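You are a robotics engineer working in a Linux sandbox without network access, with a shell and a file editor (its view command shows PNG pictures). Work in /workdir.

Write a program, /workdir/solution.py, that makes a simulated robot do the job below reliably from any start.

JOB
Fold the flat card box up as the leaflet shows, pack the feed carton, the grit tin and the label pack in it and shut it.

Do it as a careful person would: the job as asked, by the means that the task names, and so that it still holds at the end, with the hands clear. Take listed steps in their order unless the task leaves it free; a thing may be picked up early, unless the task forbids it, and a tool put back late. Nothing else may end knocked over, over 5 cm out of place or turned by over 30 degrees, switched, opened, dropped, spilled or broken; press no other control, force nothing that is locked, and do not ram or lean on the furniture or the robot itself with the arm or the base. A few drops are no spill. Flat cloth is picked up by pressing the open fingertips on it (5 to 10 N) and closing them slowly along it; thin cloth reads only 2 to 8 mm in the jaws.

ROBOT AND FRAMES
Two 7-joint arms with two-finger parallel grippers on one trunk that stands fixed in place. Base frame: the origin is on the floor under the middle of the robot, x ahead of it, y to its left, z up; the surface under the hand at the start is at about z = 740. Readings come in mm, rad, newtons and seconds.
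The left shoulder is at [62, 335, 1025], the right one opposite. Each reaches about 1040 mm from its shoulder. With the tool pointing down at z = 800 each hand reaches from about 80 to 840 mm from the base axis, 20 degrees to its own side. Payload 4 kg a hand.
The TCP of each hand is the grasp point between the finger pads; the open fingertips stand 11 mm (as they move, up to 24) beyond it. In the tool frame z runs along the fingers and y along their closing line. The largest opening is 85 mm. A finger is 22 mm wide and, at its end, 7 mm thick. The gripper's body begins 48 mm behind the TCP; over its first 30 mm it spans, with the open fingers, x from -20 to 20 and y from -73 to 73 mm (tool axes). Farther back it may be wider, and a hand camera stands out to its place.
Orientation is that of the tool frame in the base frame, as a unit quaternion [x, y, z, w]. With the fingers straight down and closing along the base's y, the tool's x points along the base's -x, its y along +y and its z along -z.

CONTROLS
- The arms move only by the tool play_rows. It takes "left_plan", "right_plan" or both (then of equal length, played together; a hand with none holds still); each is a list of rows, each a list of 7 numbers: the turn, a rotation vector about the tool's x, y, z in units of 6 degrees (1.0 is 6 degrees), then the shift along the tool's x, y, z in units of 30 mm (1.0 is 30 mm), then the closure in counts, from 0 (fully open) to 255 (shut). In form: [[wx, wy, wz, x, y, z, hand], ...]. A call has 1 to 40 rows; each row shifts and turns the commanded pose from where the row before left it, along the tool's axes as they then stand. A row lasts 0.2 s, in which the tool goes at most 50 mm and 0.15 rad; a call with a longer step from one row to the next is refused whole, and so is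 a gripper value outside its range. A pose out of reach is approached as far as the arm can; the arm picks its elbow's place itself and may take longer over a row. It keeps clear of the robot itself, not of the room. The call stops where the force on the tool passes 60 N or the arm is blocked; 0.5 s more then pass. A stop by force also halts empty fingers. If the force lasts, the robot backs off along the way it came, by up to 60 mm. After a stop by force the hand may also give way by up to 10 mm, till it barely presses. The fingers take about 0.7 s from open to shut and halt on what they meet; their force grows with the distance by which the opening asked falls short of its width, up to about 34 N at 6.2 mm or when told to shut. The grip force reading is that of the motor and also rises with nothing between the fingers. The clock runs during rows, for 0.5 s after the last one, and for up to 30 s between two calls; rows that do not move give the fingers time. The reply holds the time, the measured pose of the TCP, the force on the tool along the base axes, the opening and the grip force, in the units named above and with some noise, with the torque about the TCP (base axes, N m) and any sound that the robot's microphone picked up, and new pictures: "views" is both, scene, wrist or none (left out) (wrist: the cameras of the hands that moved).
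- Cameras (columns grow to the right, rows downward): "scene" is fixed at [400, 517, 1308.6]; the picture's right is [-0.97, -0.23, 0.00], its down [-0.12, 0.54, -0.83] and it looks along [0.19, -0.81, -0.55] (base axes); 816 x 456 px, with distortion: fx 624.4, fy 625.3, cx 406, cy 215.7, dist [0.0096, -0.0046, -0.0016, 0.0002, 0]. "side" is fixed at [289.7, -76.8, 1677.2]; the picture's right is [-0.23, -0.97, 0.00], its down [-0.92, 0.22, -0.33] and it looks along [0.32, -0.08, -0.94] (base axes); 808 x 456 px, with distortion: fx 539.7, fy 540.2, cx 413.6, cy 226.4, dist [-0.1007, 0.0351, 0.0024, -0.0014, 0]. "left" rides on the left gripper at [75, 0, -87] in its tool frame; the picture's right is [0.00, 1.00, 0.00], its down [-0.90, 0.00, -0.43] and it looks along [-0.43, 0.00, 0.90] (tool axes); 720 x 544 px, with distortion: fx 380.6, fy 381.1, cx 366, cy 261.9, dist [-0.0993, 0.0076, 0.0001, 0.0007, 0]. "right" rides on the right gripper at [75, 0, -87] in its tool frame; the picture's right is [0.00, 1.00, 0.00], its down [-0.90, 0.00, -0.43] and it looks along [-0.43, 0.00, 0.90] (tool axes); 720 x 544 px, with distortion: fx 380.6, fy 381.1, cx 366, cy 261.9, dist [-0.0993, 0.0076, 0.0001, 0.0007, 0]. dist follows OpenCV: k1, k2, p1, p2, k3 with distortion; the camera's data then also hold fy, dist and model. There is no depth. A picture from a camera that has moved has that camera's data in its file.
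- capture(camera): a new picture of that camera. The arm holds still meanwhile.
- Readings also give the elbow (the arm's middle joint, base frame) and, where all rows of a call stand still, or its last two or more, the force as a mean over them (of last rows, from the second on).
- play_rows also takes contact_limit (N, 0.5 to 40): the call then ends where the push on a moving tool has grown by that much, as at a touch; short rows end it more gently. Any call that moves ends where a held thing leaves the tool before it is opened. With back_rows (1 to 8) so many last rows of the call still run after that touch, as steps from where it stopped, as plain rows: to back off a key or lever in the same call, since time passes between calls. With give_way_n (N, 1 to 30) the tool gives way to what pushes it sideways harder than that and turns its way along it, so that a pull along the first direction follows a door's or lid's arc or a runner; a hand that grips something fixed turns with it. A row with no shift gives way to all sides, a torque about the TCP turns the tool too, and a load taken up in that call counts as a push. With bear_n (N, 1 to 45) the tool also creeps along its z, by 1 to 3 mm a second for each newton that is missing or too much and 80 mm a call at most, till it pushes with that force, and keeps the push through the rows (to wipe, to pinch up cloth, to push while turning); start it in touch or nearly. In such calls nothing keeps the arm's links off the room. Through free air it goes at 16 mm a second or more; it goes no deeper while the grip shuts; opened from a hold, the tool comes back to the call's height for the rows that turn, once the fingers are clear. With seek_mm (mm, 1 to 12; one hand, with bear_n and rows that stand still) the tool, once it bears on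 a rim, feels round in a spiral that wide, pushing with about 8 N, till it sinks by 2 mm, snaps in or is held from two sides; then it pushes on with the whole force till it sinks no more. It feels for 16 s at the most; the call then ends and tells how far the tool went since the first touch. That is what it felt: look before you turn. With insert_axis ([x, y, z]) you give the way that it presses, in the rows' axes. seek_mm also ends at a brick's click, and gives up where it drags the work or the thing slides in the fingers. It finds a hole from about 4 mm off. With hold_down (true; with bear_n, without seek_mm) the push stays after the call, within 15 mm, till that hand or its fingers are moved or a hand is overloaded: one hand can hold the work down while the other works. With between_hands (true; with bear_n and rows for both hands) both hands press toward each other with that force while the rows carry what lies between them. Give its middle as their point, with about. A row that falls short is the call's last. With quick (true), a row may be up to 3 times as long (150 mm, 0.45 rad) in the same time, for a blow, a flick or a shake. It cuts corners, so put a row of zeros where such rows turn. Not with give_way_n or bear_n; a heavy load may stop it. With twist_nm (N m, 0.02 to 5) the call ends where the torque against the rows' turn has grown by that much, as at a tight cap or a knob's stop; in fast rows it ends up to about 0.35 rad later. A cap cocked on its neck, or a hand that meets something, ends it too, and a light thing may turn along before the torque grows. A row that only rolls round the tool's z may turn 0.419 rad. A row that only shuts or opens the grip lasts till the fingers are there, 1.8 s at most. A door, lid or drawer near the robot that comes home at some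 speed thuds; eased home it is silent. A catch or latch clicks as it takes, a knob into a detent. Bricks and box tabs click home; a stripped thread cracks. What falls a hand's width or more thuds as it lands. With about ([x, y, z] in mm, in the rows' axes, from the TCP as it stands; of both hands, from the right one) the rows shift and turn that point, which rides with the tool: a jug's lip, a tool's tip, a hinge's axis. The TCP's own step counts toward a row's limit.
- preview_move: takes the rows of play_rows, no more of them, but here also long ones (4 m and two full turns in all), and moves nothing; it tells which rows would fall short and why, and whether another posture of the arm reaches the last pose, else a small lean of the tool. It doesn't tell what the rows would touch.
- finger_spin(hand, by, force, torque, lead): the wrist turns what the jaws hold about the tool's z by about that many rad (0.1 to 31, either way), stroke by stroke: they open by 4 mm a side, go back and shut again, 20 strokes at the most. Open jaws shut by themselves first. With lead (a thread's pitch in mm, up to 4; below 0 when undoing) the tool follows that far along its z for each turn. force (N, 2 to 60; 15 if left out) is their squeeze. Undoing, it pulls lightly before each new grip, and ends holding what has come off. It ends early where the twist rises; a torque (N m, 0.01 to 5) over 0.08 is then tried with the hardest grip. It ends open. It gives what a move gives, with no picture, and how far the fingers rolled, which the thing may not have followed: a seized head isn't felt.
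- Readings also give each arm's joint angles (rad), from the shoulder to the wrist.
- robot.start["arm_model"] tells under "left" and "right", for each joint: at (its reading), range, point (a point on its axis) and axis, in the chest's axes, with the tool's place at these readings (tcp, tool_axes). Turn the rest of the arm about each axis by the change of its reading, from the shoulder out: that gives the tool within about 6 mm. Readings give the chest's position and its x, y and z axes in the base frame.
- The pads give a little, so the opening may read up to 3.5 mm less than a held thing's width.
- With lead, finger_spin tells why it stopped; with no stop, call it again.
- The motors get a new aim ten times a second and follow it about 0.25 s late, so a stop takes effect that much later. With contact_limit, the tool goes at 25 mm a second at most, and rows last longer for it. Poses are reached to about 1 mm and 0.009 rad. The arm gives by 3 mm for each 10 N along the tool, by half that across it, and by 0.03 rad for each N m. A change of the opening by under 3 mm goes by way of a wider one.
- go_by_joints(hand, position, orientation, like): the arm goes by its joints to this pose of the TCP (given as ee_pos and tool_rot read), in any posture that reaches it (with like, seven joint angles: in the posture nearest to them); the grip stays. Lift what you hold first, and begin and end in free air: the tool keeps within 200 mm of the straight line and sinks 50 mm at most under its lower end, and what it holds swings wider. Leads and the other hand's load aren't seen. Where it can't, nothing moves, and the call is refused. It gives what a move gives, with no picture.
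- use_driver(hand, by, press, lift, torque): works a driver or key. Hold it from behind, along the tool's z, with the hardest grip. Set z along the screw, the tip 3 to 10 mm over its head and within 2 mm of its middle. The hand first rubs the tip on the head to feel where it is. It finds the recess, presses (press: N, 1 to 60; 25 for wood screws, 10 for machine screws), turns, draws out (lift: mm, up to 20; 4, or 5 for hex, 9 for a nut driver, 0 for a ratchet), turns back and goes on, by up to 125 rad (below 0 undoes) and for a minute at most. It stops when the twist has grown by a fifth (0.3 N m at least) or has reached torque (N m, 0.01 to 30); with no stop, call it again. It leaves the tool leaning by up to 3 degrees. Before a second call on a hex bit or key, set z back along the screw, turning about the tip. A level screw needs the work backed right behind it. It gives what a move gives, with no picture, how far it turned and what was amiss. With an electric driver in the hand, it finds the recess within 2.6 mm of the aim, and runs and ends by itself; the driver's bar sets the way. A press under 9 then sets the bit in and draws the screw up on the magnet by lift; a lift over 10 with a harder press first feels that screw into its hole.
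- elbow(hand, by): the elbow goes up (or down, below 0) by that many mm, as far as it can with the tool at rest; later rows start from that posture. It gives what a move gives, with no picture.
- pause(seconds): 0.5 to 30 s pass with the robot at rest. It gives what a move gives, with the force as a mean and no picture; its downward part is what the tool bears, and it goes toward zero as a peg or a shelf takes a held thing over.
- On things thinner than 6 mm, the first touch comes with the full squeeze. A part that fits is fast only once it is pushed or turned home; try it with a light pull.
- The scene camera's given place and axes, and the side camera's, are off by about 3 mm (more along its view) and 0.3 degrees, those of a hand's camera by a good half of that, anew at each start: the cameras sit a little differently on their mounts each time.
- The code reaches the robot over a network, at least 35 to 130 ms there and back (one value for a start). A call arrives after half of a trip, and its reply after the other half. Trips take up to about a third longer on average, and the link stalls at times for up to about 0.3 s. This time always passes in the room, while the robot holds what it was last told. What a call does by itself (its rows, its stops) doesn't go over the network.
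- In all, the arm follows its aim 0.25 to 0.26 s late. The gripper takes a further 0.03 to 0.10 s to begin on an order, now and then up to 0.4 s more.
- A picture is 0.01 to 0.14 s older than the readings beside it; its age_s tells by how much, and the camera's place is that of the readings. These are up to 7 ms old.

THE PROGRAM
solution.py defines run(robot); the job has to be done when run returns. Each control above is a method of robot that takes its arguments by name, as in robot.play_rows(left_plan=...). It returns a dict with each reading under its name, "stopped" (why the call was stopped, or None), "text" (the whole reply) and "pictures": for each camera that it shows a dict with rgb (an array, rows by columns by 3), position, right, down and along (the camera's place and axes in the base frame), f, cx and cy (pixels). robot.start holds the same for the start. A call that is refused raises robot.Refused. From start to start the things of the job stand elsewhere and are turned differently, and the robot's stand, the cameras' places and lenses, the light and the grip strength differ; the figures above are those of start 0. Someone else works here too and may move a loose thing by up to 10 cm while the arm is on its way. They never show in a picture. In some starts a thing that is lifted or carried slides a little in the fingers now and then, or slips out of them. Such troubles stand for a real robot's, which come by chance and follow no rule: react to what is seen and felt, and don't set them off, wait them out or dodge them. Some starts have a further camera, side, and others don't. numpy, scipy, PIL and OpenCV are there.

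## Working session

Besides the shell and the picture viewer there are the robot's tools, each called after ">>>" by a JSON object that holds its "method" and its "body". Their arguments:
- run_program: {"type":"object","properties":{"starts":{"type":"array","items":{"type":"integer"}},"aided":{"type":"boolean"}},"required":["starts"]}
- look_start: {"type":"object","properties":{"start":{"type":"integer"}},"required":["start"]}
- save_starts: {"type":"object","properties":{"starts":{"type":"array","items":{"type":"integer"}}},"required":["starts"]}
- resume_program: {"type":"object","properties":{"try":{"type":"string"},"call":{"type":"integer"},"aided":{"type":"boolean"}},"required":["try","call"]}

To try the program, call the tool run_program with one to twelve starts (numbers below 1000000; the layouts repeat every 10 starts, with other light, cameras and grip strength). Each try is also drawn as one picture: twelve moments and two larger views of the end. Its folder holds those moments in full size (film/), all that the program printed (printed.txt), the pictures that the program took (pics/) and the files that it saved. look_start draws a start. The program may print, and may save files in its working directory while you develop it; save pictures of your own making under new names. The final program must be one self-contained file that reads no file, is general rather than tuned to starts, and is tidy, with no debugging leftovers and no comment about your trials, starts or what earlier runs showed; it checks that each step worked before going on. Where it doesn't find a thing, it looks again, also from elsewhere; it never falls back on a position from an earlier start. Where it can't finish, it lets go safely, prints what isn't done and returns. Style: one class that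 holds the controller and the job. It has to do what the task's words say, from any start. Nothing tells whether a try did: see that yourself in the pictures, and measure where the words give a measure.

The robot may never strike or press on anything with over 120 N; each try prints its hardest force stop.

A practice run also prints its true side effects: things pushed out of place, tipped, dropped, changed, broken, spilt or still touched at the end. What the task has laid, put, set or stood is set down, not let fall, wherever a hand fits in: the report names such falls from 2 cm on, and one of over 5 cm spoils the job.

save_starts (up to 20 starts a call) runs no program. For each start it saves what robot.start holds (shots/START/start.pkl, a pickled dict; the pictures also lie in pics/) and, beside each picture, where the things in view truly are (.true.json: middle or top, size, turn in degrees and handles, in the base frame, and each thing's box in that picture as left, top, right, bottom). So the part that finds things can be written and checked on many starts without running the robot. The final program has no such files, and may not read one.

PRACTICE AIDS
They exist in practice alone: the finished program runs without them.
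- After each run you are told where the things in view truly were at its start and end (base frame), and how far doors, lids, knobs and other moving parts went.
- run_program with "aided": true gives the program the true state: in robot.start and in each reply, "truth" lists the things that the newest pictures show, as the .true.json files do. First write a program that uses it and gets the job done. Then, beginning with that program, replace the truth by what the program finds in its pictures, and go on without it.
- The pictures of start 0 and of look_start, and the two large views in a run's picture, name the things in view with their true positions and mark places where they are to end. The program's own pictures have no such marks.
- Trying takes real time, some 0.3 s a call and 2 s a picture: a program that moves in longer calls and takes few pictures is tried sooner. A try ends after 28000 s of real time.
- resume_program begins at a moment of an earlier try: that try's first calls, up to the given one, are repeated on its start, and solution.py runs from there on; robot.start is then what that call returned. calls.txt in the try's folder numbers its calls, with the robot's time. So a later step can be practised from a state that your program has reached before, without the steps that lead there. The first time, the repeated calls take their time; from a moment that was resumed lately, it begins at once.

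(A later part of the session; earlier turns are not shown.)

```bash
cd /workdir && cat src/c_eyes.py
```

```text
    # ------------------------------------------------------------------ pictures

    def make_view(self, hand, picture):
        """Takes the lens's distortion out of a picture and sorts its pixels by colour."""
        lens = np.array([[picture["f"], 0, picture["cx"]], [0, picture.get("fy", picture["f"]), picture["cy"]], [0, 0, 1]])
        pinhole = lens * [[0.9, 1, 1], [1, 0.9, 1], [1, 1, 1]]
        rgb = cv2.undistort(np.ascontiguousarray(picture["rgb"]), lens,
                            np.array(picture.get("dist", np.zeros(5)), float), None, pinhole)
        rgb = cv2.GaussianBlur(rgb.astype(np.float32), (0, 0), 0.7)
        red, green = np.moveaxis(-np.diff(np.log(rgb + 8), axis=2), 2, 0)
        light = rgb.max(axis=2)
        bluish = (red < -0.05) & (red > -0.4) & (green < 0.05) & (light > 70)
        if bluish.mean() > 0.03:
            self.table_colour[hand] = [np.median(part[bluish]) for part in (red, green, light)]
        table_red, table_green, table_light = self.table_colour[hand]
        warm = (red - table_red + green - table_green) / 0.7
        hue = red - table_red - green + table_green
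        lit = light > 0.3 * table_light
        plain = lit & (hue > -0.3) & (hue < 0.2)
        leaf = (light > 0.12 * table_light) & (hue < -0.2) & (red - table_red < 0.12)
        yellow = lit & ~leaf & (red - table_red > 0.1)
        pale = plain & (light > 0.75 * table_light)
        # Each map is +1 on its thing, -1 on what may lie round it and 0 where that can't be told.
        maps = {
            "box": np.where(plain, np.clip(2 * warm - 1, -1, 1), 0),
            "label pack": np.where(yellow, np.clip((-hue - 0.45) / 0.15, -1, 1), -1.0 * lit),
            "grit tin": np.where(lit, np.clip((hue - 0.3) / 0.15, -1, 1), 0),
            "feed carton": np.where(leaf, 1, np.where(pale, np.clip(2.2 - np.abs(warm - 0.57) / 0.12, -1, 1), -1.0 * plain)),
            "green": leaf,
            "metal": np.where(plain & (light > 0.45 * table_light),
                              np.clip(np.minimum((hue - 0.025) / 0.025, 3 - np.abs(warm - 0.43) / 0.11), -1, 1), -1.0 * lit),
        }
        # Glare pales yellow and may cut it in two, and the blur of a picture's colours eats into it.
        label = maps["label pack"] = cv2.dilate(maps["label pack"], cv2.getStructuringElement(cv2.MORPH_ELLIPSE, (5, 5)))
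        paled = (yellow & (hue < -0.22) & (light > 0.7 * table_light)).astype(np.uint8)
        paled = cv2.morphologyEx(paled, cv2.MORPH_OPEN, np.ones((4, 4), np.uint8))
        count, groups = cv2.connectedComponents(cv2.dilate(paled, np.ones((55, 55), np.uint8)))
        for group in range(1, count):
            inside = self.cover(light.shape, [np.argwhere(groups * paled == group)[:, ::-1]]) > 0
            if (label[inside] > 0.5).mean() > 0.2:
                label[inside] = 1
        view = {"hand": hand, "lens": pinhole, "place": np.array(picture["position"], float),
                "axes": np.array([picture["right"], picture["down"], picture["along"]], float),
                "maps": {name: values.astype(np.float32) for name, values in maps.items()}}
        view["maps"]["metal"] *= 1 - self.cover(light.shape, [self.project(view, pad, self.state) for pad in self.pads(hand)])
        if self.ground is not None:
            # Card is told by its colour only against the bare table.
            rows, columns = np.indices(light.shape)
            rays = np.dstack([columns, rows, np.ones_like(rows)]) @ np.linalg.inv(pinhole).T @ view["axes"]
            hits = view["place"] + rays * (self.state["table"] - view["place"][2]) / np.minimum(rays[..., 2:], -0.01)
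            view["maps"]["box"] *= self.read_map(self.ground, hits)
        return view

    @staticmethod
    def project(view, points, state):
        """Pixels of base-frame points, with what is known of the camera's error on its mount."""
        error = np.array([state[view["hand"], i] for i in range(6)])
        local = (points - view["place"]) @ view["axes"].T - error[:3]
        local = local + np.cross(np.radians(error[3:]), local)
        return (local @ view["lens"].T)[..., :2] / np.maximum(local[..., 2:], 10)

    @staticmethod
    def sample(values, pixels):
        pixels = pixels.astype(np.float32)
        return cv2.remap(values, pixels[..., 0], pixels[..., 1], cv2.INTER_LINEAR)

    @staticmethod
    def read_map(values, points):
        """The values of a map of the room under base-frame points."""
        cells = np.clip(np.round((points[..., :2] - MAP_CORNER) / CELL).astype(int), 0, np.array(values.shape) - 1)
        return values[cells[..., 0], cells[..., 1]]

    def from_above(self, view, name, height, cell):
        """One of a view's maps laid on a level plane; rows run along x and columns along y."""
        grid = np.meshgrid(*[np.arange(a, a + n, cell) for a, n in zip(MAP_CORNER, MAP_SIZE)], indexing="ij")
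        points = np.stack([*grid, np.full_like(grid[0], self.state["table"] + height)], axis=-1)
        return self.sample(view["maps"][name], self.project(view, points, self.state))

    # ------------------------------------------------------------------ models and their fit to pictures

    def frame(self, thing="box", state=None):
        """Origin and axes of a thing. The box's axes are mirrored where its lid lies to the right."""
        state = state or self.state
        axes = turn(Z, state[thing, "yaw"]) @ turn(Y, state[thing, "tilt"])
        if thing == "box":
            axes = axes * [self.mirror, 1, 1]
        return np.array([state[thing, "x"], state[thing, "y"], state["table"] + state[thing, "z"]]), axes

    def size(self, thing):
        """Length, width and height of a thing to pack, the way it stands."""
        length, width, height = ITEMS[thing]
        return (length, height, width) if self.state[thing, "stance"] == ON_EDGE else (length, width, height)

    def is_round(self, thing):
        return thing == "grit tin" and self.state[thing, "stance"] != ON_EDGE

    @staticmethod
    def folded(state):
        """The corners of each panel in the box frame, with the creases at the state's angles."""
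        placed, solids = {None: (np.eye(3), np.zeros(3))}, {}
        for name, (parent, crease, way, outline) in PANELS.items():
            rotation, shift = placed[parent]
            if crease is not None:
                pivot, bend = crease + CARD / 2 * Z, turn(np.cross(way, Z), state[name])
                rotation, shift = rotation @ bend, shift + rotation @ (pivot - bend @ pivot)
            placed[name] = rotation, shift
            solids[name] = np.array([(x, y, z) for z in (0, CARD) for x, y in outline]) @ rotation.T + shift
        return solids

    def solids(self, thing, state=None, as_seen=True):
        """A thing as convex solids in the base frame. Of the shiny tin, only what faces up can be made out."""
        state = state or self.state
        origin, axes = self.frame(thing, state)
        if thing == "box":
            parts = self.folded(state).values()
        elif thing == "grit tin" and state[thing, "stance"] == ON_EDGE:
            arc = range(-50, 51, 20) if as_seen else range(0, 360, 20)
            parts = [np.array([(25 * sin(a), y, 25 + 25 * cos(a)) for y in (-9, 9) for a in arc])]
        elif thing == "grit tin":
            radius, levels = (19 if state[thing, "stance"] == UPRIGHT else 24, [18]) if as_seen else (25, [0, 18])
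            parts = [np.array([(radius * cos(a), radius * sin(a), z) for z in levels for a in range(0, 360, 20)])]
        else:
            parts = [(np.array(list(itertools.product((-0.5, 0.5), (-0.5, 0.5), (0, 1)))) * self.size(thing))]
        return [origin + part @ axes.T for part in parts]

    def colour(self, thing):
        """The name of the map that shows a thing the way it stands."""
        return "metal" if thing == "grit tin" and self.state[thing, "stance"] != UPRIGHT else thing

    def walls_before(self, thing, view):
        """The outlines of the box's panels that stand between a camera and a thing."""
        ends = np.array([view["place"], self.solids(thing)[0].mean(axis=0)])
        return [self.project(view, part, self.state) for part in self.solids("box")
                if np.prod((ends - part[0]) @ np.cross(part[1] - part[0], part[2] - part[0])) < 0]

    @staticmethod
    def cover(shape, outlines):
        """The mask of the convex hulls of some sets of pixels."""
        mask = np.zeros(shape, np.uint8)
        for pixels in outlines:
            hull = cv2.convexHull(np.round(np.clip(pixels, -5000, 5000) * 8).astype(np.int32))
            cv2.fillConvexPoly(mask, hull, 1, shift=3)
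        return mask

    def edge_matches(self, thing, view, span):
        """Looks across the model's outline for the thing's edge, up to span pixels away.

        Gives the corners that each point lies between, its share of the second, the outward
        normal and the way to the edge; and how many points the picture speaks against.
        """
        values = view["maps"][self.colour(thing)]
        if thing in self.strayed:
            values = values * (1 - self.cover(values.shape, self.walls_before(thing, view)))
        outlines = [self.project(view, part, self.state) for part in self.solids(thing)]
        corners, found, first = np.vstack(outlines), [], 0
        for pixels in outlines:
            hull = cv2.convexHull(pixels.astype(np.float32), returnPoints=False).ravel()
            for a, b in zip(hull, np.roll(hull, -1)):
                along = pixels[b] - pixels[a]
                count = int(min(np.linalg.norm(along), 600) / 5 + 0.7)
                normal = np.array([along[1], -along[0]]) / max(np.linalg.norm(along), 1e-6)
                found += [(first + a, first + b, (i + 0.5) / count, *normal) for i in range(count)]
            first += len(pixels)
        found = np.array(found).reshape(-1, 5)
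        if not len(found):
            return np.zeros((0, 6)), 0
        share, normals = found[:, 2:3], found[:, 3:]
        points = corners[found[:, 0].astype(int)] * (1 - share) + corners[found[:, 1].astype(int)] * share
        line = points[:, None] + np.arange(-span - 5, span + 6)[:, None] * normals[:, None]
        middle = span + 5
        outer = self.sample(self.cover(values.shape, outlines), line[:, middle + 2:middle + 8]).max(axis=1) == 0
        windows = np.lib.stride_tricks.sliding_window_view(self.sample(values, line), 11, axis=1)
        inside, outside = windows[..., :3].mean(axis=2), windows[..., 8:].mean(axis=2)
        steep = windows[..., 2:5].mean(axis=2) - windows[..., 6:9].mean(axis=2)
        score = np.where((inside > 0.35) & (outside < -0.35), steep - 0.02 * np.abs(np.arange(-span, span + 1)), -9)
        rows, best = np.arange(len(found)), score.argmax(axis=1)
        high, low = inside[rows, best], outside[rows, best]
        level = np.clip((windows[rows, best, 3:8] - low[:, None]) / np.maximum(high - low, 0.1)[:, None], 0, 1)
        good = outer & (score[rows, best] > 0.6)
        against = outer & ~good & ((inside[:, span] < -0.6) | (outside[:, span] > 0.8))
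        return np.column_stack([found, best - span + level.sum(axis=1) - 2.5])[good], against.sum()

    def fit(self, thing, views, free=None, spans=(12, 6, 3, 3)):
        """Fits a thing's place, and the free values within their given spreads, to its outline.

        Gives the share of the visible outline that agrees.
        """
        spreads = {(thing, "x"): 20, (thing, "y"): 20, (thing, "yaw"): 10, **(free or {})}
        keys, scale = list(spreads), np.array(list(spreads.values()), float)
        start = np.array([self.state[key] for key in keys])
        for span in spans:
            states = [self.state] + [{**self.state, key: self.state[key] + 0.05} for key in keys]
            models = [np.vstack(self.solids(thing, state)) for state in states]
            slopes, misses, against = [], [], 0
            for view in views:
                matches, wrong = self.edge_matches(thing, view, span)
                pixels = np.array([self.project(view, model, state) for model, state in zip(models, states)])
                moved, share = (pixels[1:] - pixels[0]) / 0.05, matches[:, 2:3]
                moved = moved[:, matches[:, 0].astype(int)] * (1 - share) + moved[:, matches[:, 1].astype(int)] * share
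                slopes.append((moved * matches[:, 3:5]).sum(axis=2).T)
                misses.append(matches[:, 5])
                against += wrong
            slopes, misses = np.vstack(slopes), np.concatenate(misses)
            if len(misses) < (40 if thing == "box" else 10):
                return 0.0
            values, step = np.array([self.state[key] for key in keys]), np.zeros(len(keys))
            for _ in range(4):
                weights = 0.2 / (1 + ((misses - slopes @ step) / (span / 3)) ** 2)
                step = np.linalg.solve(slopes.T @ (slopes * weights[:, None]) + np.diag(scale ** -2),
                                       slopes.T @ (misses * weights) + (start - values) / scale ** 2)
            self.state.update(zip(keys, values + step))
        return float((np.abs(misses - slopes @ step) < (2.5 if thing == "box" else 3.5)).sum() / (len(misses) + against))

    def search(self, thing, views, turns, within=None):
        """Slides and turns the thing's outline over the table and leaves it where it matches best."""
        cell, band, half, height = (4, 4, 90, CARD) if thing == "box" else (1.5, 5, 50, self.size(thing)[2])
        height += self.state[thing, "z"]
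        maps = np.array([self.from_above(view, self.colour(thing), height, cell) for view in views])
        seen = np.pad(maps.sum(axis=0) / np.maximum((maps != 0).sum(axis=0), 1), half).astype(np.float32)
        allowed = np.ones(maps.shape[1:], bool)
        if self.ground is not None:
            allowed = cv2.resize(self.ground.astype(np.uint8), allowed.shape[::-1]) > 0
        if self.colour(thing) in ("feed carton", "metal"):
            # The carton's white and the tin's look alike, but only the first has green beside it.
            green = np.max([self.from_above(view, "green", height, cell) for view in views], axis=0)
            allowed &= cv2.blur(green, (55, 55)) > 0.01 if thing == "feed carton" else cv2.blur(green, (21, 21)) < 0.02
        origin, lens, best = self.frame(thing)[0], views[0]["place"], (-1.0, None, None)
        if within:
            rows, columns = np.indices(allowed.shape) * cell + (MAP_CORNER - origin[:2])[:, None, None]
            allowed &= np.hypot(rows, columns) < within
        for yaw in self.state[thing, "yaw"] + np.array(turns):
            outlines = []
            for part in self.solids(thing, {**self.state, (thing, "yaw"): yaw}):
                if within:
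                    part = lens + (part - lens) * (lens[2] - origin[2] - height) / (lens[2] - part[:, 2:])
                outlines.append(((part - origin)[:, :2] / cell + half)[:, ::-1])
            mask = self.cover((2 * half + 1,) * 2, outlines)
            disc = cv2.getStructuringElement(cv2.MORPH_ELLIPSE, (2 * band + 1,) * 2)
            inside, ring = mask - 0.7 * cv2.erode(mask, disc), cv2.dilate(mask, disc) - mask
            pattern = (inside / inside.sum() - ring / ring.sum()).astype(np.float32) / 2
            scores = np.where(allowed, cv2.matchTemplate(seen, pattern, cv2.TM_CCORR), -1)
            if scores.max() > best[0]:
                best = scores.max(), MAP_CORNER + cell * np.array(np.unravel_index(scores.argmax(), scores.shape)), yaw
        if best[0] < (0.3 if thing == "box" else 0.4):
            return 0.0
        self.state.update({(thing, "x"): best[1][0], (thing, "y"): best[1][1], (thing, "yaw"): best[2]})
        return float(best[0])

    def scan(self, view, panels, angles):
        """Sets creases to the angle at which the box's outline covers most card and least table."""
        values, expected = view["maps"]["box"], self.state[panels[0]]

        def agreement(angle):
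            state = {**self.state, **dict.fromkeys(panels, angle)}
            mask = self.cover(values.shape, [self.project(view, part, state) for part in self.solids("box", state)])
            return values[mask > 0].sum() - abs(angle - expected)

        self.state.update(dict.fromkeys(panels, float(max(angles, key=agreement))))
```

```bash
cd /workdir && cat src/d_look.py
```

```text
    # ------------------------------------------------------------------ looking

    def view(self, hand):
        return self.make_view(hand, self.robot.capture(camera=hand)["pictures"][hand])

    def view_from(self, hand, pose, height=170):
        if np.linalg.norm(self.here(hand).tip - pose.tip) > 8:
            self.travel(hand, pose, height)
        return self.view(hand)

    def overlook(self, hand, ahead, aside):
        """The pose, so far ahead of the robot and to the hand's own side, that shows the whole depth of the table."""
        origin, axes = self.frame()
        tip = point(ahead, np.sign(SHOULDERS[hand][1]) * aside, self.state["table"] + 271)
        return Pose((tip - origin) @ axes, down(0, 36) @ axes, X @ axes)

    def survey(self):
        """Turns both cameras forward, finds the blank and the things, and maps the table."""
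        views = [self.make_view(hand, self.robot.start["pictures"][hand]) for hand in HANDS]
        for spot in OVERLOOKS:
            for hand in sorted(HANDS, key=lambda each: -abs(self.measured(each)[0][1])):
                position, rotation, _ = self.to_base(self.overlook(hand, *spot))
                self.note(self.robot.go_by_joints(hand=hand, position=position.tolist(), like=POSTURE,
                                                  orientation=Rotation.from_matrix(rotation).as_quat().tolist()))
                self.aim[hand] = position, rotation
                self.set_gap(hand, 0)
            views += [self.view(hand) for hand in HANDS]
            self.state.update(dict.fromkeys(MOUNT, 0.0))
            if self.search("box", views[-2:], range(0, 360, 4)) and self.fit("box", views[-2:], MOUNT) > 0.7:
                break
        else:
            raise Setback("the flat box isn't in sight")
        if cos(self.state["box", "yaw"]) < 0:
            self.mirror, self.front, self.back = -1, "left", "right"
        for thing in ITEMS:
            if not self.locate(thing, views[-2:]):
                self.find(thing)
        self.map_table(views)
        self.calibrate(views)

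    def map_table(self, views):
        """Maps where the table is bare, and how high what stands on or beside it may be."""
        maps = np.array([self.from_above(view, "box", 0, CELL) for view in views])
        bare = ((maps < -0.5).any(axis=0)).astype(np.uint8)
        bare = cv2.morphologyEx(bare, cv2.MORPH_OPEN, np.ones((5, 5), np.uint8))
        _, labels, sizes, _ = cv2.connectedComponentsWithStats(bare)
        bare = np.isin(labels, 1 + np.flatnonzero(sizes[1:, cv2.CC_STAT_AREA] > 0.1 * sizes[1:, cv2.CC_STAT_AREA].max()))
        top = self.cover(bare.shape, [np.argwhere(bare)[:, ::-1]]) > 0
        loose = self.cover(bare.shape, [self.on_map(part) for thing in ["box", *self.found]
                                        for part in self.solids(thing, as_seen=False)])
        self.ground = top & (bare | (cv2.dilate(loose, np.ones((17, 17), np.uint8)) > 0))
        self.ground = cv2.morphologyEx(self.ground.astype(np.uint8), cv2.MORPH_CLOSE, np.ones((9, 9), np.uint8)) > 0
        # Before the table there is nothing. What hides it from some place on may lean back from there.
        rows = np.arange(len(top))[:, None]
        last_bare = np.maximum.accumulate(np.where(self.ground, rows, -1), axis=0)
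        leaning = np.where(last_bare < 0, 45, np.minimum(1.7 * CELL * (rows - last_bare) + 8, 250))
        self.relief = np.where(self.ground | (rows < np.flatnonzero(top.any(axis=1))[0] + 15), 0, leaning)

    def calibrate(self, views):
        """Feels the table's height, and fits the cameras' errors to all views of the flat blank."""
        hand = max(HANDS, key=lambda each: self.spare_reach(each, Pose(point(0, 0, 0))))
        self.park(self.front, self.back)
        self.look(hand)
        self.travel(hand, Pose(30 * Z))
        if not self.move(hand, Pose(-25 * Z), contact_limit=4):
            raise Setback("no table under the blank")
        self.bear(hand, 8)
        self.state["table"] += self.here(hand).tip[2] - CARD
        views = views + [self.view_from(each, self.lookout(each)) for each in (hand, OTHER[hand])]
        self.find_box(views[-1])
        state, steady = dict(self.state), []
        for view in views:
            if self.fit("box", [view], MOUNT) > 0.8 and np.linalg.norm(self.frame()[0] - self.frame("box", state)[0]) < 7:
                steady.append(view)
            self.state = dict(state)
        if steady:
            self.state.update(dict.fromkeys(MOUNT, 0.0))
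            self.fit("box", steady, MOUNT)

    def find_box(self, view, *creases):
        """Fits the box to a view, and measures the named creases anew.

        Where the fit is poor, it allows for a box that has been moved, and for the creases worked last.
        """
        self.worked = [panels for panels in creases or self.worked if panels not in self.locked]
        before, best = dict(self.state), (0.75, None)
        for plan in ("fit", "scan fit scan fit scan", "fit fit scan", "search fit scan")[bool(creases):]:
            for action in plan.split():
                if action == "search":
                    self.search("box", [view], range(-48, 49, 4), within=160)
                elif action == "fit":
                    self.fit("box", [view], spans=(12, 6))
                else:
                    for panels in self.worked:
                        self.scan(view, panels.split("+"), range(0, 112, 3))
            bent = {name: 3 for name in PANELS if self.state[name] > 8 and "ear" not in name and name not in self.locked}
            quality = self.fit("box", [view], bent, spans=(6, 3, 3))
            best = (quality, self.state) if quality > best[0] + 0.02 else best
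            self.state = dict(before)
            if quality > 0.93:
                break
        self.state = best[1] or before
        return best[1] is not None

    def look(self, hand, *creases):
        """Measures the box's place, and the named creases, with a hand's camera."""
        for shift in (0 * X, point(70, 0, 50), point(-40, 0, 90)):
            view = self.view_from(hand, shifted(self.lookout(hand), shift))
            if self.find_box(view, *creases):
                if self.holder and np.linalg.norm(self.here(self.holder[0]).tip - self.held_spot) > 15:
                    raise Setback("the box has moved under the holding hand")
                return view
        raise Setback("the box can't be made out")

    def locate(self, thing, views, within=None):
        """Finds a thing to pack in the views; its place stays as it was where they don't show it."""
        before, best, guesses, free, spans = self.state, (0.53, None), [{}], {}, (8, 4, 3)
        if thing in self.strayed:
            # It may lie on the table, on another thing or across a wall, and on any side.
            stances = (UPRIGHT, ON_EDGE, UPSIDE_DOWN) if thing == "grit tin" else (UPRIGHT, ON_EDGE)
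            ways = [(stance, 1) for stance in stances] + [(UPRIGHT, 21), (UPRIGHT, WALL_TOP)]
            guesses += [{(thing, "stance"): stance, (thing, "z"): z, (thing, "tilt"): 0} for stance, z in ways]
            free = {(thing, "z"): 1.5} if thing == "grit tin" else {(thing, "z"): 6, (thing, "tilt"): 15}
            spans = (12, 12, *spans)
        for guess in guesses:
            self.state = {**before, **guess}
            turns = [0] if self.is_round(thing) else range(-90, 90, 10)
            quality = self.search(thing, views, turns, within) and self.fit(thing, views, free, spans)
            if quality > max(best[0] + 0.02, 0.72 * (self.colour(thing) == "metal")):
                best = quality, self.state
            if best[0] > 0.98:
                break
        self.state = best[1] or before
        if best[1]:
            self.found.add(thing)
        return best[1] is not None

    def find(self, thing):
        """Looks all over the table for a thing."""
        for spot, hand in itertools.product(OVERLOOKS, HANDS):
            self.park(OTHER[hand])
            if self.locate(thing, [self.view_from(hand, self.overlook(hand, *spot))]):
                return
        raise Setback(f"the {thing} isn't in sight")

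    def review(self):
        """Looks where the things still to pack lie now; for one that has strayed, also behind the box's walls."""
        views = []
        if self.strayed & self.found:
            poses = [Pose(point(x, 0, 160), down(0, 19)) for x in (-35, 85)]
            hand = max(HANDS, key=lambda each: min(self.spare_reach(each, pose) for pose in poses))
            self.look(hand)
            views = [self.view_from(hand, pose) for pose in poses]
        for hand in HANDS * bool(self.found):
            self.park(OTHER[hand])
            views.append(self.view_from(hand, self.overlook(hand, *OVERLOOKS[0])))
        for thing in sorted(self.found):
            self.locate(thing, views)
        self.park(*HANDS)

    # ------------------------------------------------------------------ room and reach

    @staticmethod
    def on_map(points):
        """Base-frame points as pixels of a map of the room."""
        return ((points[:, :2] - MAP_CORNER) / CELL)[:, ::-1]

    def heights(self, things, margin):
        """The map of heights over the table, with some things on it and all grown by a margin."""
        heights = self.relief.astype(np.float32)
        for thing in things:
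            for part in self.solids(thing, as_seen=False):
                top = part[:, 2].max() - self.state["table"]
                heights = np.maximum(heights, top * self.cover(heights.shape, [self.on_map(part)]))
        size = 2 * round(margin / CELL) + 1
        return cv2.dilate(heights.astype(np.float32), cv2.getStructuringElement(cv2.MORPH_ELLIPSE, (size, size)))

    def placed(self, points, places=None):
        """Box-frame points in the base frame, for each of some places (x, y, yaw) of the box."""
        if places is None:
            origin, axes = self.frame()
            return origin + points @ axes.T
        (x, y, yaw), (across, along, up) = places.T[..., None], (points * [self.mirror, 1, 1]).T
        return np.stack(np.broadcast_arrays(x + across * cos(yaw) - along * sin(yaw),
                                            y + across * sin(yaw) + along * cos(yaw), self.state["table"] + up), axis=-1)

    def spare_reach(self, hand, pose, places=None):
        """How much farther out or in a hand's wrist could go than a pose takes it."""
        wrist = self.placed((pose.tip - TIP_TO_WRIST * unit(pose.along))[None], places)[..., 0, :]
        stretch = np.linalg.norm(wrist - SHOULDERS[hand], axis=-1)
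        return np.min([LONGEST_ARM - stretch, stretch - SHORTEST_ARM, wrist[..., 0] - NEAREST_WRIST], axis=0)

    def is_clear(self, points, heights, places=None):
        return (self.read_map(heights, self.placed(points, places)) <= np.maximum(points[:, 2], 0)).all(axis=-1)

    def stage_fits(self, stage, places, heights):
        """For each place of the box, the least spare reach in a stage; below 0 where it can't be done."""
        spare = np.full(len(places), 60.0)
        for role, pose in STAGE_POSES[stage]:
            hands = {"front": [self.front], "back": [self.back], "either": HANDS}[role]
            spare = np.minimum(spare, np.max([self.spare_reach(hand, pose, places) for hand in hands], axis=0))
            points = gripper_points(pose)
            clear = self.is_clear(points[::3], heights, places) & self.is_clear(points[:4], heights, places)
            if pose.tip[2] < CARD:
                clear &= self.read_map(self.ground, self.placed(points[:4], places)).all(axis=-1)
            spare[~clear] = -100
        return spare

    def choose_place(self, stage, wide):
        """A place for the box that suits this stage and as many later ones as can be, or None to stay.

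        A wide place also leaves room for the fingers round the things on the table.
        """
        now = np.array([self.state["box", key] for key in ("x", "y", "yaw")])
        square = 180 * round(now[2] / 180)
        places = np.array([now, *itertools.product(range(440, 700, 10), range(-280, 281, 14), range(square - 24, square + 25, 6))])
        outline = np.vstack([np.linspace(part, np.roll(part, 1, axis=0), 5).reshape(-1, 3)
                             for part in self.folded(self.state).values()])
        outline = np.unique(np.round(outline[:, :2] / 12), axis=0) * 12 @ np.eye(2, 3)
        stages = list(STAGE_POSES)[list(STAGE_POSES).index(stage):]
        if not wide and self.stage_fits(stage, places[:1], self.heights(self.found, 4))[0] >= 0:
            return None
        places = places[self.read_map(self.ground, self.placed(point(-75, 0, 0)[None], places))[:, 0]]
        on_the_way, best = self.heights(self.found, 0), (-np.inf, None)
        for margin in (45, 30, 16) if wide else (16, 10, 4):
            heights = self.heights(self.found, margin)
            able = places[self.stage_fits(stage, places, heights) >= 0]
            able = able[self.is_clear(outline, heights, able)]
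            for share in (0.25, 0.5, 0.75):
                able = able[self.is_clear(outline, on_the_way, now + share * (able - now))]
            if len(able):
                spare = np.minimum.accumulate([self.stage_fits(each, able, heights) for each in stages])
                merit = (np.where(spare >= 0, 100 + spare, 0).sum(axis=0) + 14 * margin
                         - np.abs(able[:, 2] - square) - 0.1 * np.linalg.norm(able - now, axis=1))
                best = (merit.max(), able[merit.argmax()]) if merit.max() > best[0] else best
        return None if best[1] is None or (np.abs(best[1] - now) < (5, 5, 2)).all() else best[1]
```

```bash
cd /workdir && cat src/e_fold.py
```

```text
    # ------------------------------------------------------------------ ways to work card

    def make_room(self, stage, wide=False):
        """Slides the box by its near side to where the stage can be done."""
        for _ in range(1 if wide else 3):
            place = self.choose_place(stage, wide)
            if place is None:
                return
            pose = Pose(point(-82, 0, 27), down(), Y, 34)
            hand = max(HANDS, key=lambda each: min(self.spare_reach(each, pose), self.spare_reach(each, pose, place[None])[0]))
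            self.let_go()
            self.park(*HANDS)
            self.look(hand)
            self.slide_box(hand, pose._replace(camera=Y if hand == self.back else -Y), place)
            self.look(hand)
            self.park(*HANDS)

    def slide_box(self, hand, pose, place):
        """Grips the box at a pose and slides it toward a place (x, y, yaw), with the other hand out of the way."""
        keys, other = [("box", key) for key in ("x", "y", "yaw")], OTHER[hand]
        there = {**self.state, **dict(zip(keys, place))}
        start, goal, aside = self.to_base(pose), self.to_base(pose._replace(gap=0), there), self.to_base(self.lookout(other), there)
        if (aside[0] - self.aim[other][0]) @ Y * SHOULDERS[other][1] > 0:
            self.follow(other, [aside])
        self.travel(hand, shifted(pose, 40 * Z))
        self.move(hand, pose, step=15)
        self.set_gap(hand, 0)
        try:
            self.follow(hand, [goal], step=14, carrying=True)
        finally:
            short = np.linalg.norm(goal[0] - self.measured(hand)[0]) / max(np.linalg.norm(goal[0] - start[0]), 20)
            self.state.update({key: there[key] + short * (self.state[key] - there[key]) for key in keys})
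            self.set_gap(hand, pose.gap)

    @staticmethod
    def face_at(spot, out, along, camera):
        """The pose of shut fingers whose narrow side, turned away from out, has its end at the spot."""
        return Pose(spot + 11 * np.sign(camera @ out) * tool_axes(along, camera)[:, 0], along, camera)

    def lift_edge(self, hand, crease, out, width, along, camera, clear=0):
        """Raises a flat panel: the fingers press against its edge and carry it up by friction."""
        lean = turn(np.cross(Z, out), 1.8)
        edge = (crease + width * out) * [1, 1, 0]

        def at(spot):
            return self.face_at(spot, out, lean @ along, lean @ camera)

        self.travel(hand, at(edge + (6 + clear) * out + 22 * Z))
        if self.move(hand, at(edge + (6 + clear) * out + 6 * Z), contact_limit=8):
            raise Setback("something lies in the way")
        aim = edge + 5 * out + 0.5 * Z
        self.move(hand, at(edge + 6 * out + 4 * Z), at(aim), step=15)
        while self.force(hand)[2] < 2.5 and aim[2] > -4:
            aim = aim - 1.5 * Z
            self.move(hand, at(aim))
        for slack in (5, 0, 0, 0, 0):
            push, offset = self.force(hand) @ out, (self.here(hand).tip - at(edge).tip) @ out
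            if push > 13.5 or offset < -6:
                break
            aim = aim - out * min(14, 0.9 * (15 - push) + slack)
            self.move(hand, at(aim), step=4)
        offset = (self.here(hand).tip - at(edge).tip) @ out
        preload = offset - (aim - edge) @ out
        arc = [edge + (offset - width + (width - preload) * cos(a)) * out + (width - 0.4 * preload) * sin(a) * Z
               for a in (0, 1, 2, 3.5, 5, 7, 9, 12, *range(15, 56, 4))]
        self.move(hand, *map(at, arc), step=10)
        self.move(hand, at(edge + (6 + clear / 2) * out + arc[-1][2] * Z), step=10)

    def raise_panel(self, hand, panel, *how):
        """Lifts a panel's edge, unless it is seen to stand high enough for the fingers to get behind it."""
        self.look(hand, panel)
        if self.state[panel] < 40:
            self.lift_edge(hand, *how)
            self.state[panel] = 25

    def overbend(self, hand, crease, out, width, along, camera, start, top, dwell=0):
        """Pushes a raised panel over past its angle, since card springs back, and eases it back."""
        def at(angle, away=0):
            if angle <= 90:
                spot = crease + ((width - 3) * cos(angle) + 1.5 * sin(angle) + away) * out
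                spot[2] = max(3, crease[2] + width * sin(angle) - 12)
            else:
                spot = crease + (width - 10) * (cos(angle) * out + sin(angle) * Z) + 1.5 * (sin(angle) * out - cos(angle) * Z)
            return self.face_at(spot, out, along, camera)

        self.travel(hand, shifted(at(start, 10), 30 * Z), 80)
        self.move(hand, at(start, 10), *map(at, np.arange(start + 20, top, 10)), at(top), at(top), step=20)
        if dwell:
            self.note(self.robot.pause(seconds=dwell))
        self.move(hand, *map(at, np.arange(top, 49, -6)), at(50, 10), step=20)

    @staticmethod
    def jaws_at(outer, gap, lean):
        """The pose of jaws that close in the Y-Z plane, by the tip of the finger toward -Y."""
        return Pose(np.array(outer, float) + gap / 2 * ray(lean), down(lean), X, gap)

    @staticmethod
    def jaws_between(outer, inner):
        """The pose of jaws whose fingertips are at two points of a Y-Z plane."""
        span = np.array(inner, float) - outer
        return Pose(outer + span / 2, point(0, span[2], -span[1]), X, np.linalg.norm(span))

    # ------------------------------------------------------------------ folding

    def hold_floor(self, hand):
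        end = 1 if hand == self.back else -1
        if not self.holder or self.holder[0] != hand:
            self.let_go()
            self.park(*HANDS)
            self.look(hand)
            self.hold(hand, point(0, 45 * end, CARD), -45 * end, 38)

    def fold_side(self, name):
        side, out = name + " side", X if name == "far" else -X
        if name == "far":
            self.make_room("far side")
        ends = {self.front: 1, self.back: -1}
        hand = max(ends, key=lambda each: min(40, self.spare_reach(each, Pose(147 * out + 45 * ends[each] * Y, down(10 * ends[each])))))
        end, along = ends[hand], down(10 * ends[hand])
        self.hold_floor(OTHER[hand])
        self.raise_panel(hand, side, 81.5 * out + point(0, 45 * end, 1.5), out, 48.5, along, X)
        if self.state[side] < 79:
            self.overbend(hand, 81.5 * out + point(0, -10 * end, 1.5), out, 48.5, along, X,
                          max(0, self.state[side] - 25), 150, 20)
            self.state[side] = 86
            self.look(hand, side)
        if self.state[side] < 79:
            raise Setback(f"it stands at {self.state[side]:.0f} degrees only")

    def fold_ear(self, name, place):
        """Wraps an ear round the end of its side: one finger stays on the side, one sweeps the ear."""
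        ear, sign, end = f"{name} {place} ear", 1 if name == "far" else -1, 1 if place == "back" else -1
        self.make_room(place + " ears")
        if place == "front":
            hand, top = self.front, 150
            self.hold_floor(self.back)
        else:
            hand, top = self.back, 170
            self.hold_front_wall(45, 15)
        self.look(hand)

        def at(angle, gap=None, away=0):
            gap = gap or np.interp(angle, [60, 90, 135, 150, 170], [66, 54, 31, 22, 10])
            slope, half = 84 + 5 * angle / 170, angle / 2
            up, inward = point(sign * cos(slope), 0, sin(slope)), point(-sign * sin(slope), 0, cos(slope))
            middle = inward * cos(half) - end * Y * sin(half)
            radius = (gap / 2 - 1.5 * sin(half)) / cos(half) if angle < 165 else 36
            corner = point(81.5 * sign, 68.5 * end, 1.5) + 16 * up
            return Pose(corner + middle * (radius * sin(half) - 1.5 * cos(half) - 11 - away), -up, -sign * middle, gap)

        sweep = [angle for angle in (*range(0, 151, 15), 160, 170) if angle <= top]
        start, leave = at(0, away=20), at(75, away=6)._replace(gap=68)
        self.travel(hand, shifted(start, -53 * start.along))
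        self.move(hand, start, step=20)
        if self.move(hand, *map(at, sweep[:7]), contact_limit=7):
            self.move(hand, start, start, start, step=15)
            raise Setback("it catches on the wall")
        self.move(hand, *map(at, sweep[7:]), *[at(top)] * 5, step=20)
        self.move(hand, *map(at, sweep[:4:-1]), leave, shifted(leave, -63 * leave.along), step=20)
        self.state[ear] = 0.6 * (top - 13)
        self.look(hand, ear)
        if self.state[ear] < 50:
            raise Setback("it still sticks out")

    def fold_inner_wall(self):
        hand, crease = self.front, point(0, -127, 1.5)
        self.make_room("front wall")
        self.hold_floor(self.back)
        self.raise_panel(hand, "inner wall", crease, -Y, 46.5, -Z, -Y)
        self.overbend(hand, crease + 1.5 * Z, -Y, 46.5, -Z, -Y, 0, 160)
        self.state.update({"wall top": 6, "inner wall": 74})
        self.look(hand, "inner wall")
        if self.state["wall top"] + self.state["inner wall"] < 50:
            raise Setback("it lies too flat")

    def fold_front_wall(self):
        """Stands the front wall up, rolls the inner wall over the ears and locks its tabs."""
        hand = self.front
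        self.make_room("front wall")
        self.hold_floor(self.back)
        self.look(hand, "front wall")
        if self.state["front wall"] < 14:
            self.lift_edge(hand, point(0, -71.5, 1.5), -Y, 57, -Z, -Y, clear=25)
            self.state["front wall"] = 25
            self.look(hand, "front wall")
        if self.state["front wall"] < 14:
            raise Setback("it lies too flat")
        if self.state["front wall"] < 80 or self.clicks < 2:
            self.clicks = 0
            self.roll_over(hand)
            for pinch in (8, 7.5, 8.6):
                self.press_tabs(hand, pinch)
                if self.clicks >= 2:
                    break
                self.pinch_low(hand)
            self.move(hand, *[self.here(hand)._replace(gap=35)] * 3, shifted(self.here(hand), 70 * Z)._replace(gap=35))
        self.state.update(DOUBLE_WALL if self.clicks >= 2 else {"front wall": 52, "wall top": 35, "inner wall": 76})
        self.look(hand, "front wall")
        if self.state["front wall"] < 80 or self.clicks < 2:
            raise Setback("its tabs haven't clicked home")
        self.state.update(DOUBLE_WALL)
        self.locked = set(DOUBLE_WALL)

    def roll_over(self, hand):
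        """One finger stands the front wall up; the other then draws the inner wall down against it."""
        self.travel(hand, self.jaws_at((0, -160, 50), 85, 52))
        rising = [(0, -71.5 - 29 * cos(a) - 1.5 * sin(a) + a / 22.5, 1.5 + 29 * sin(a) - 1.5 * cos(a)) for a in (35, 50, 65, 80, 90)]
        self.move(hand, *[self.jaws_at(spot, 85, 52) for spot in ((0, -135, 14), (0, -118, 12))], step=30)
        self.move(hand, *[self.jaws_at(spot, 85, 52) for spot in rising], step=5)
        rolling = [self.jaws_at((0, -69, 29), gap, 52) for gap in (75, 65, 58)]
        rolling += [self.jaws_between(point(0, -69, 28), point(0, -66.5 + 29 * cos(a) + 1.5 * sin(a), 57 - 29 * sin(a) + 1.5 * cos(a)))
                    for a in (-15, 0, *range(10, 71, 10))]
        self.move(hand, *[pose for pose in rolling for _ in range(2)], step=15)
        self.move(hand, *[self.jaws_at((0, -74, 28), gap, 0) for gap in (14, 14, 8, 8, 8)])

    def pinch_low(self, hand):
        """Pinches the foot of the inner wall against the front wall."""
        self.move(hand, *[self.jaws_at((0, y, z), gap, 0) for y, z, gap in ((-76, 32, 22), (-74, 32, 30), (-74, 24, 34), (-74, 12, 34))], step=15)
        self.move(hand, *[self.jaws_at((0, -73.5, 15.4 - gap / 10), gap, 0) for gap in (28, 24, 20, 16, 12, 8, 0) for _ in range(3)])
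        self.move(hand, *[self.jaws_at((0, -74, z), 14, 0) for z in (15.4, 15.4, 15.4, 22)])

    def press_tabs(self, hand, pinch):
        """With the double wall between the jaws, leans the hand over till its palm bears on the wall's top."""
        def at(height, tilt=55, gap=14, y=-67.0):
            return Pose(point(0.2 * (tilt - 55) + 11 * cos(tilt), y, height + 11 * sin(tilt)), down(0, tilt), X, gap)

        self.move(hand, *[at(20, tilt) for tilt in (15, 30, 45, 55)], at(14))
        self.set_gap(hand, pinch)
        for height in (11, 7, 3, *range(0, -16, -2)):
            self.move(hand, at(height, gap=pinch, y=-67.5))
            if self.force(hand)[2] > 48 or self.clicks >= 2:
                break
        self.set_gap(hand, 20)
        self.move(hand, at(22, y=-68.3, gap=20), step=10)

    def hold_front_wall(self, lean, force):
        if self.holder != (self.front, force):
            self.let_go()
            self.park(*HANDS)
            self.look(self.front)
            self.hold(self.front, point(0, -64.5, WALL_TOP), lean, force)

    def hold_lid(self):
        if self.holder != (self.front, 38):
            self.let_go()
            self.park(*HANDS)
            self.look(self.front)
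            self.hold(self.front, point(0, 160, CARD), 22, 38)
            self.state["back wall"] = 0.0

    def raise_flap(self):
        """Bends the flap up, which gives the jaws something to lift the lid by."""
        hand, crease = self.back, point(0, 253.5, 1.5)
        self.make_room("flap")
        self.hold_lid()
        self.raise_panel(hand, "flap", crease, Y, 41, -Z, Y)
        self.overbend(hand, crease, Y, 41, -Z, Y, 0, 116)
        self.state["flap"] = 58
        self.look(hand, "flap")
        if self.state["flap"] < 40:
            raise Setback(f"it stands at {self.state['flap']:.0f} degrees only")

    @staticmethod
    def round_flap(wall, lid, flap, distance=20, gap=0):
        """The pose of jaws that come over the flap's free edge, with their tips so far from its crease."""
        spot, normal = on_lid(wall, lid, distance, flap)
        return Pose(spot - CARD / 2 * normal, -ray(wall + lid + flap), X, gap)

    def lead_lid(self, start, end):
        """Leads the held flap between two sets of angles of back wall, lid and flap."""
        self.move(self.back, *[self.round_flap(*angles) for angles in np.linspace(start, end, 11)[1:]], step=20)

    def lift_by_flap(self, top):
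        """Takes the flap between the jaws and swings lid and back wall up by it."""
        hand = self.back
        self.make_room("lid")
        self.hold_front_wall(62, 20)
        self.look(hand, *["back wall"] * bool(self.state["back wall"]), "flap")
        start = self.state["back wall"], 0, self.state["flap"]
        self.travel(hand, self.round_flap(*start, 90, 30), 150)
        self.move(hand, self.round_flap(*start, 19, 30), step=25)
        self.set_gap(hand, 0)
        self.state["back wall"] = 34
        self.lead_lid(start, top)
        if self.reading[hand + "_finger_gap"] < 1.2:
            raise Setback("the jaws haven't got the flap")

    def release_flap(self, wall):
        """Eases the flap to where it rests, lets it go and looks at the back wall."""
        self.move(self.back, self.round_flap(wall, 0, 55), step=20)
        self.set_gap(self.back, 30)
        self.move(self.back, self.round_flap(wall, 0, 55, 90, 30), step=20)
        self.look(self.back, "back wall")

    def fold_back_wall(self):
        """Stands the back wall up against its ears, and folds the flap in while laying the lid open again.

        Nothing but the shut lid keeps the back wall up.
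        """
        top = 90, 18, -6
        self.lift_by_flap(top)
        self.lead_lid(top, (0, 0, 104))
        self.note(self.robot.pause(seconds=12))
        self.state["back wall"] = 5
        self.release_flap(3)
        if self.state["back wall"] > 16:
            raise Setback("the lid doesn't stay open")

    def fold_wing(self, name):
        wing, out, hand = name + " wing", X if name == "far" else -X, self.back
        self.make_room("wings")
        self.hold_lid()
        crease = 77 * out + point(0, 210, 1.5)
        self.raise_panel(hand, wing, crease, out, 41, down(-10), X)
        self.overbend(hand, crease, out, 41, down(-10), X, np.clip(self.state[wing] - 25, 0, 50), 165, 3)
        self.state[wing] = 96
        self.look(hand, wing)
        if self.state[wing] < 88:
            raise Setback(f"it stands at {self.state[wing]:.0f} degrees only")
```

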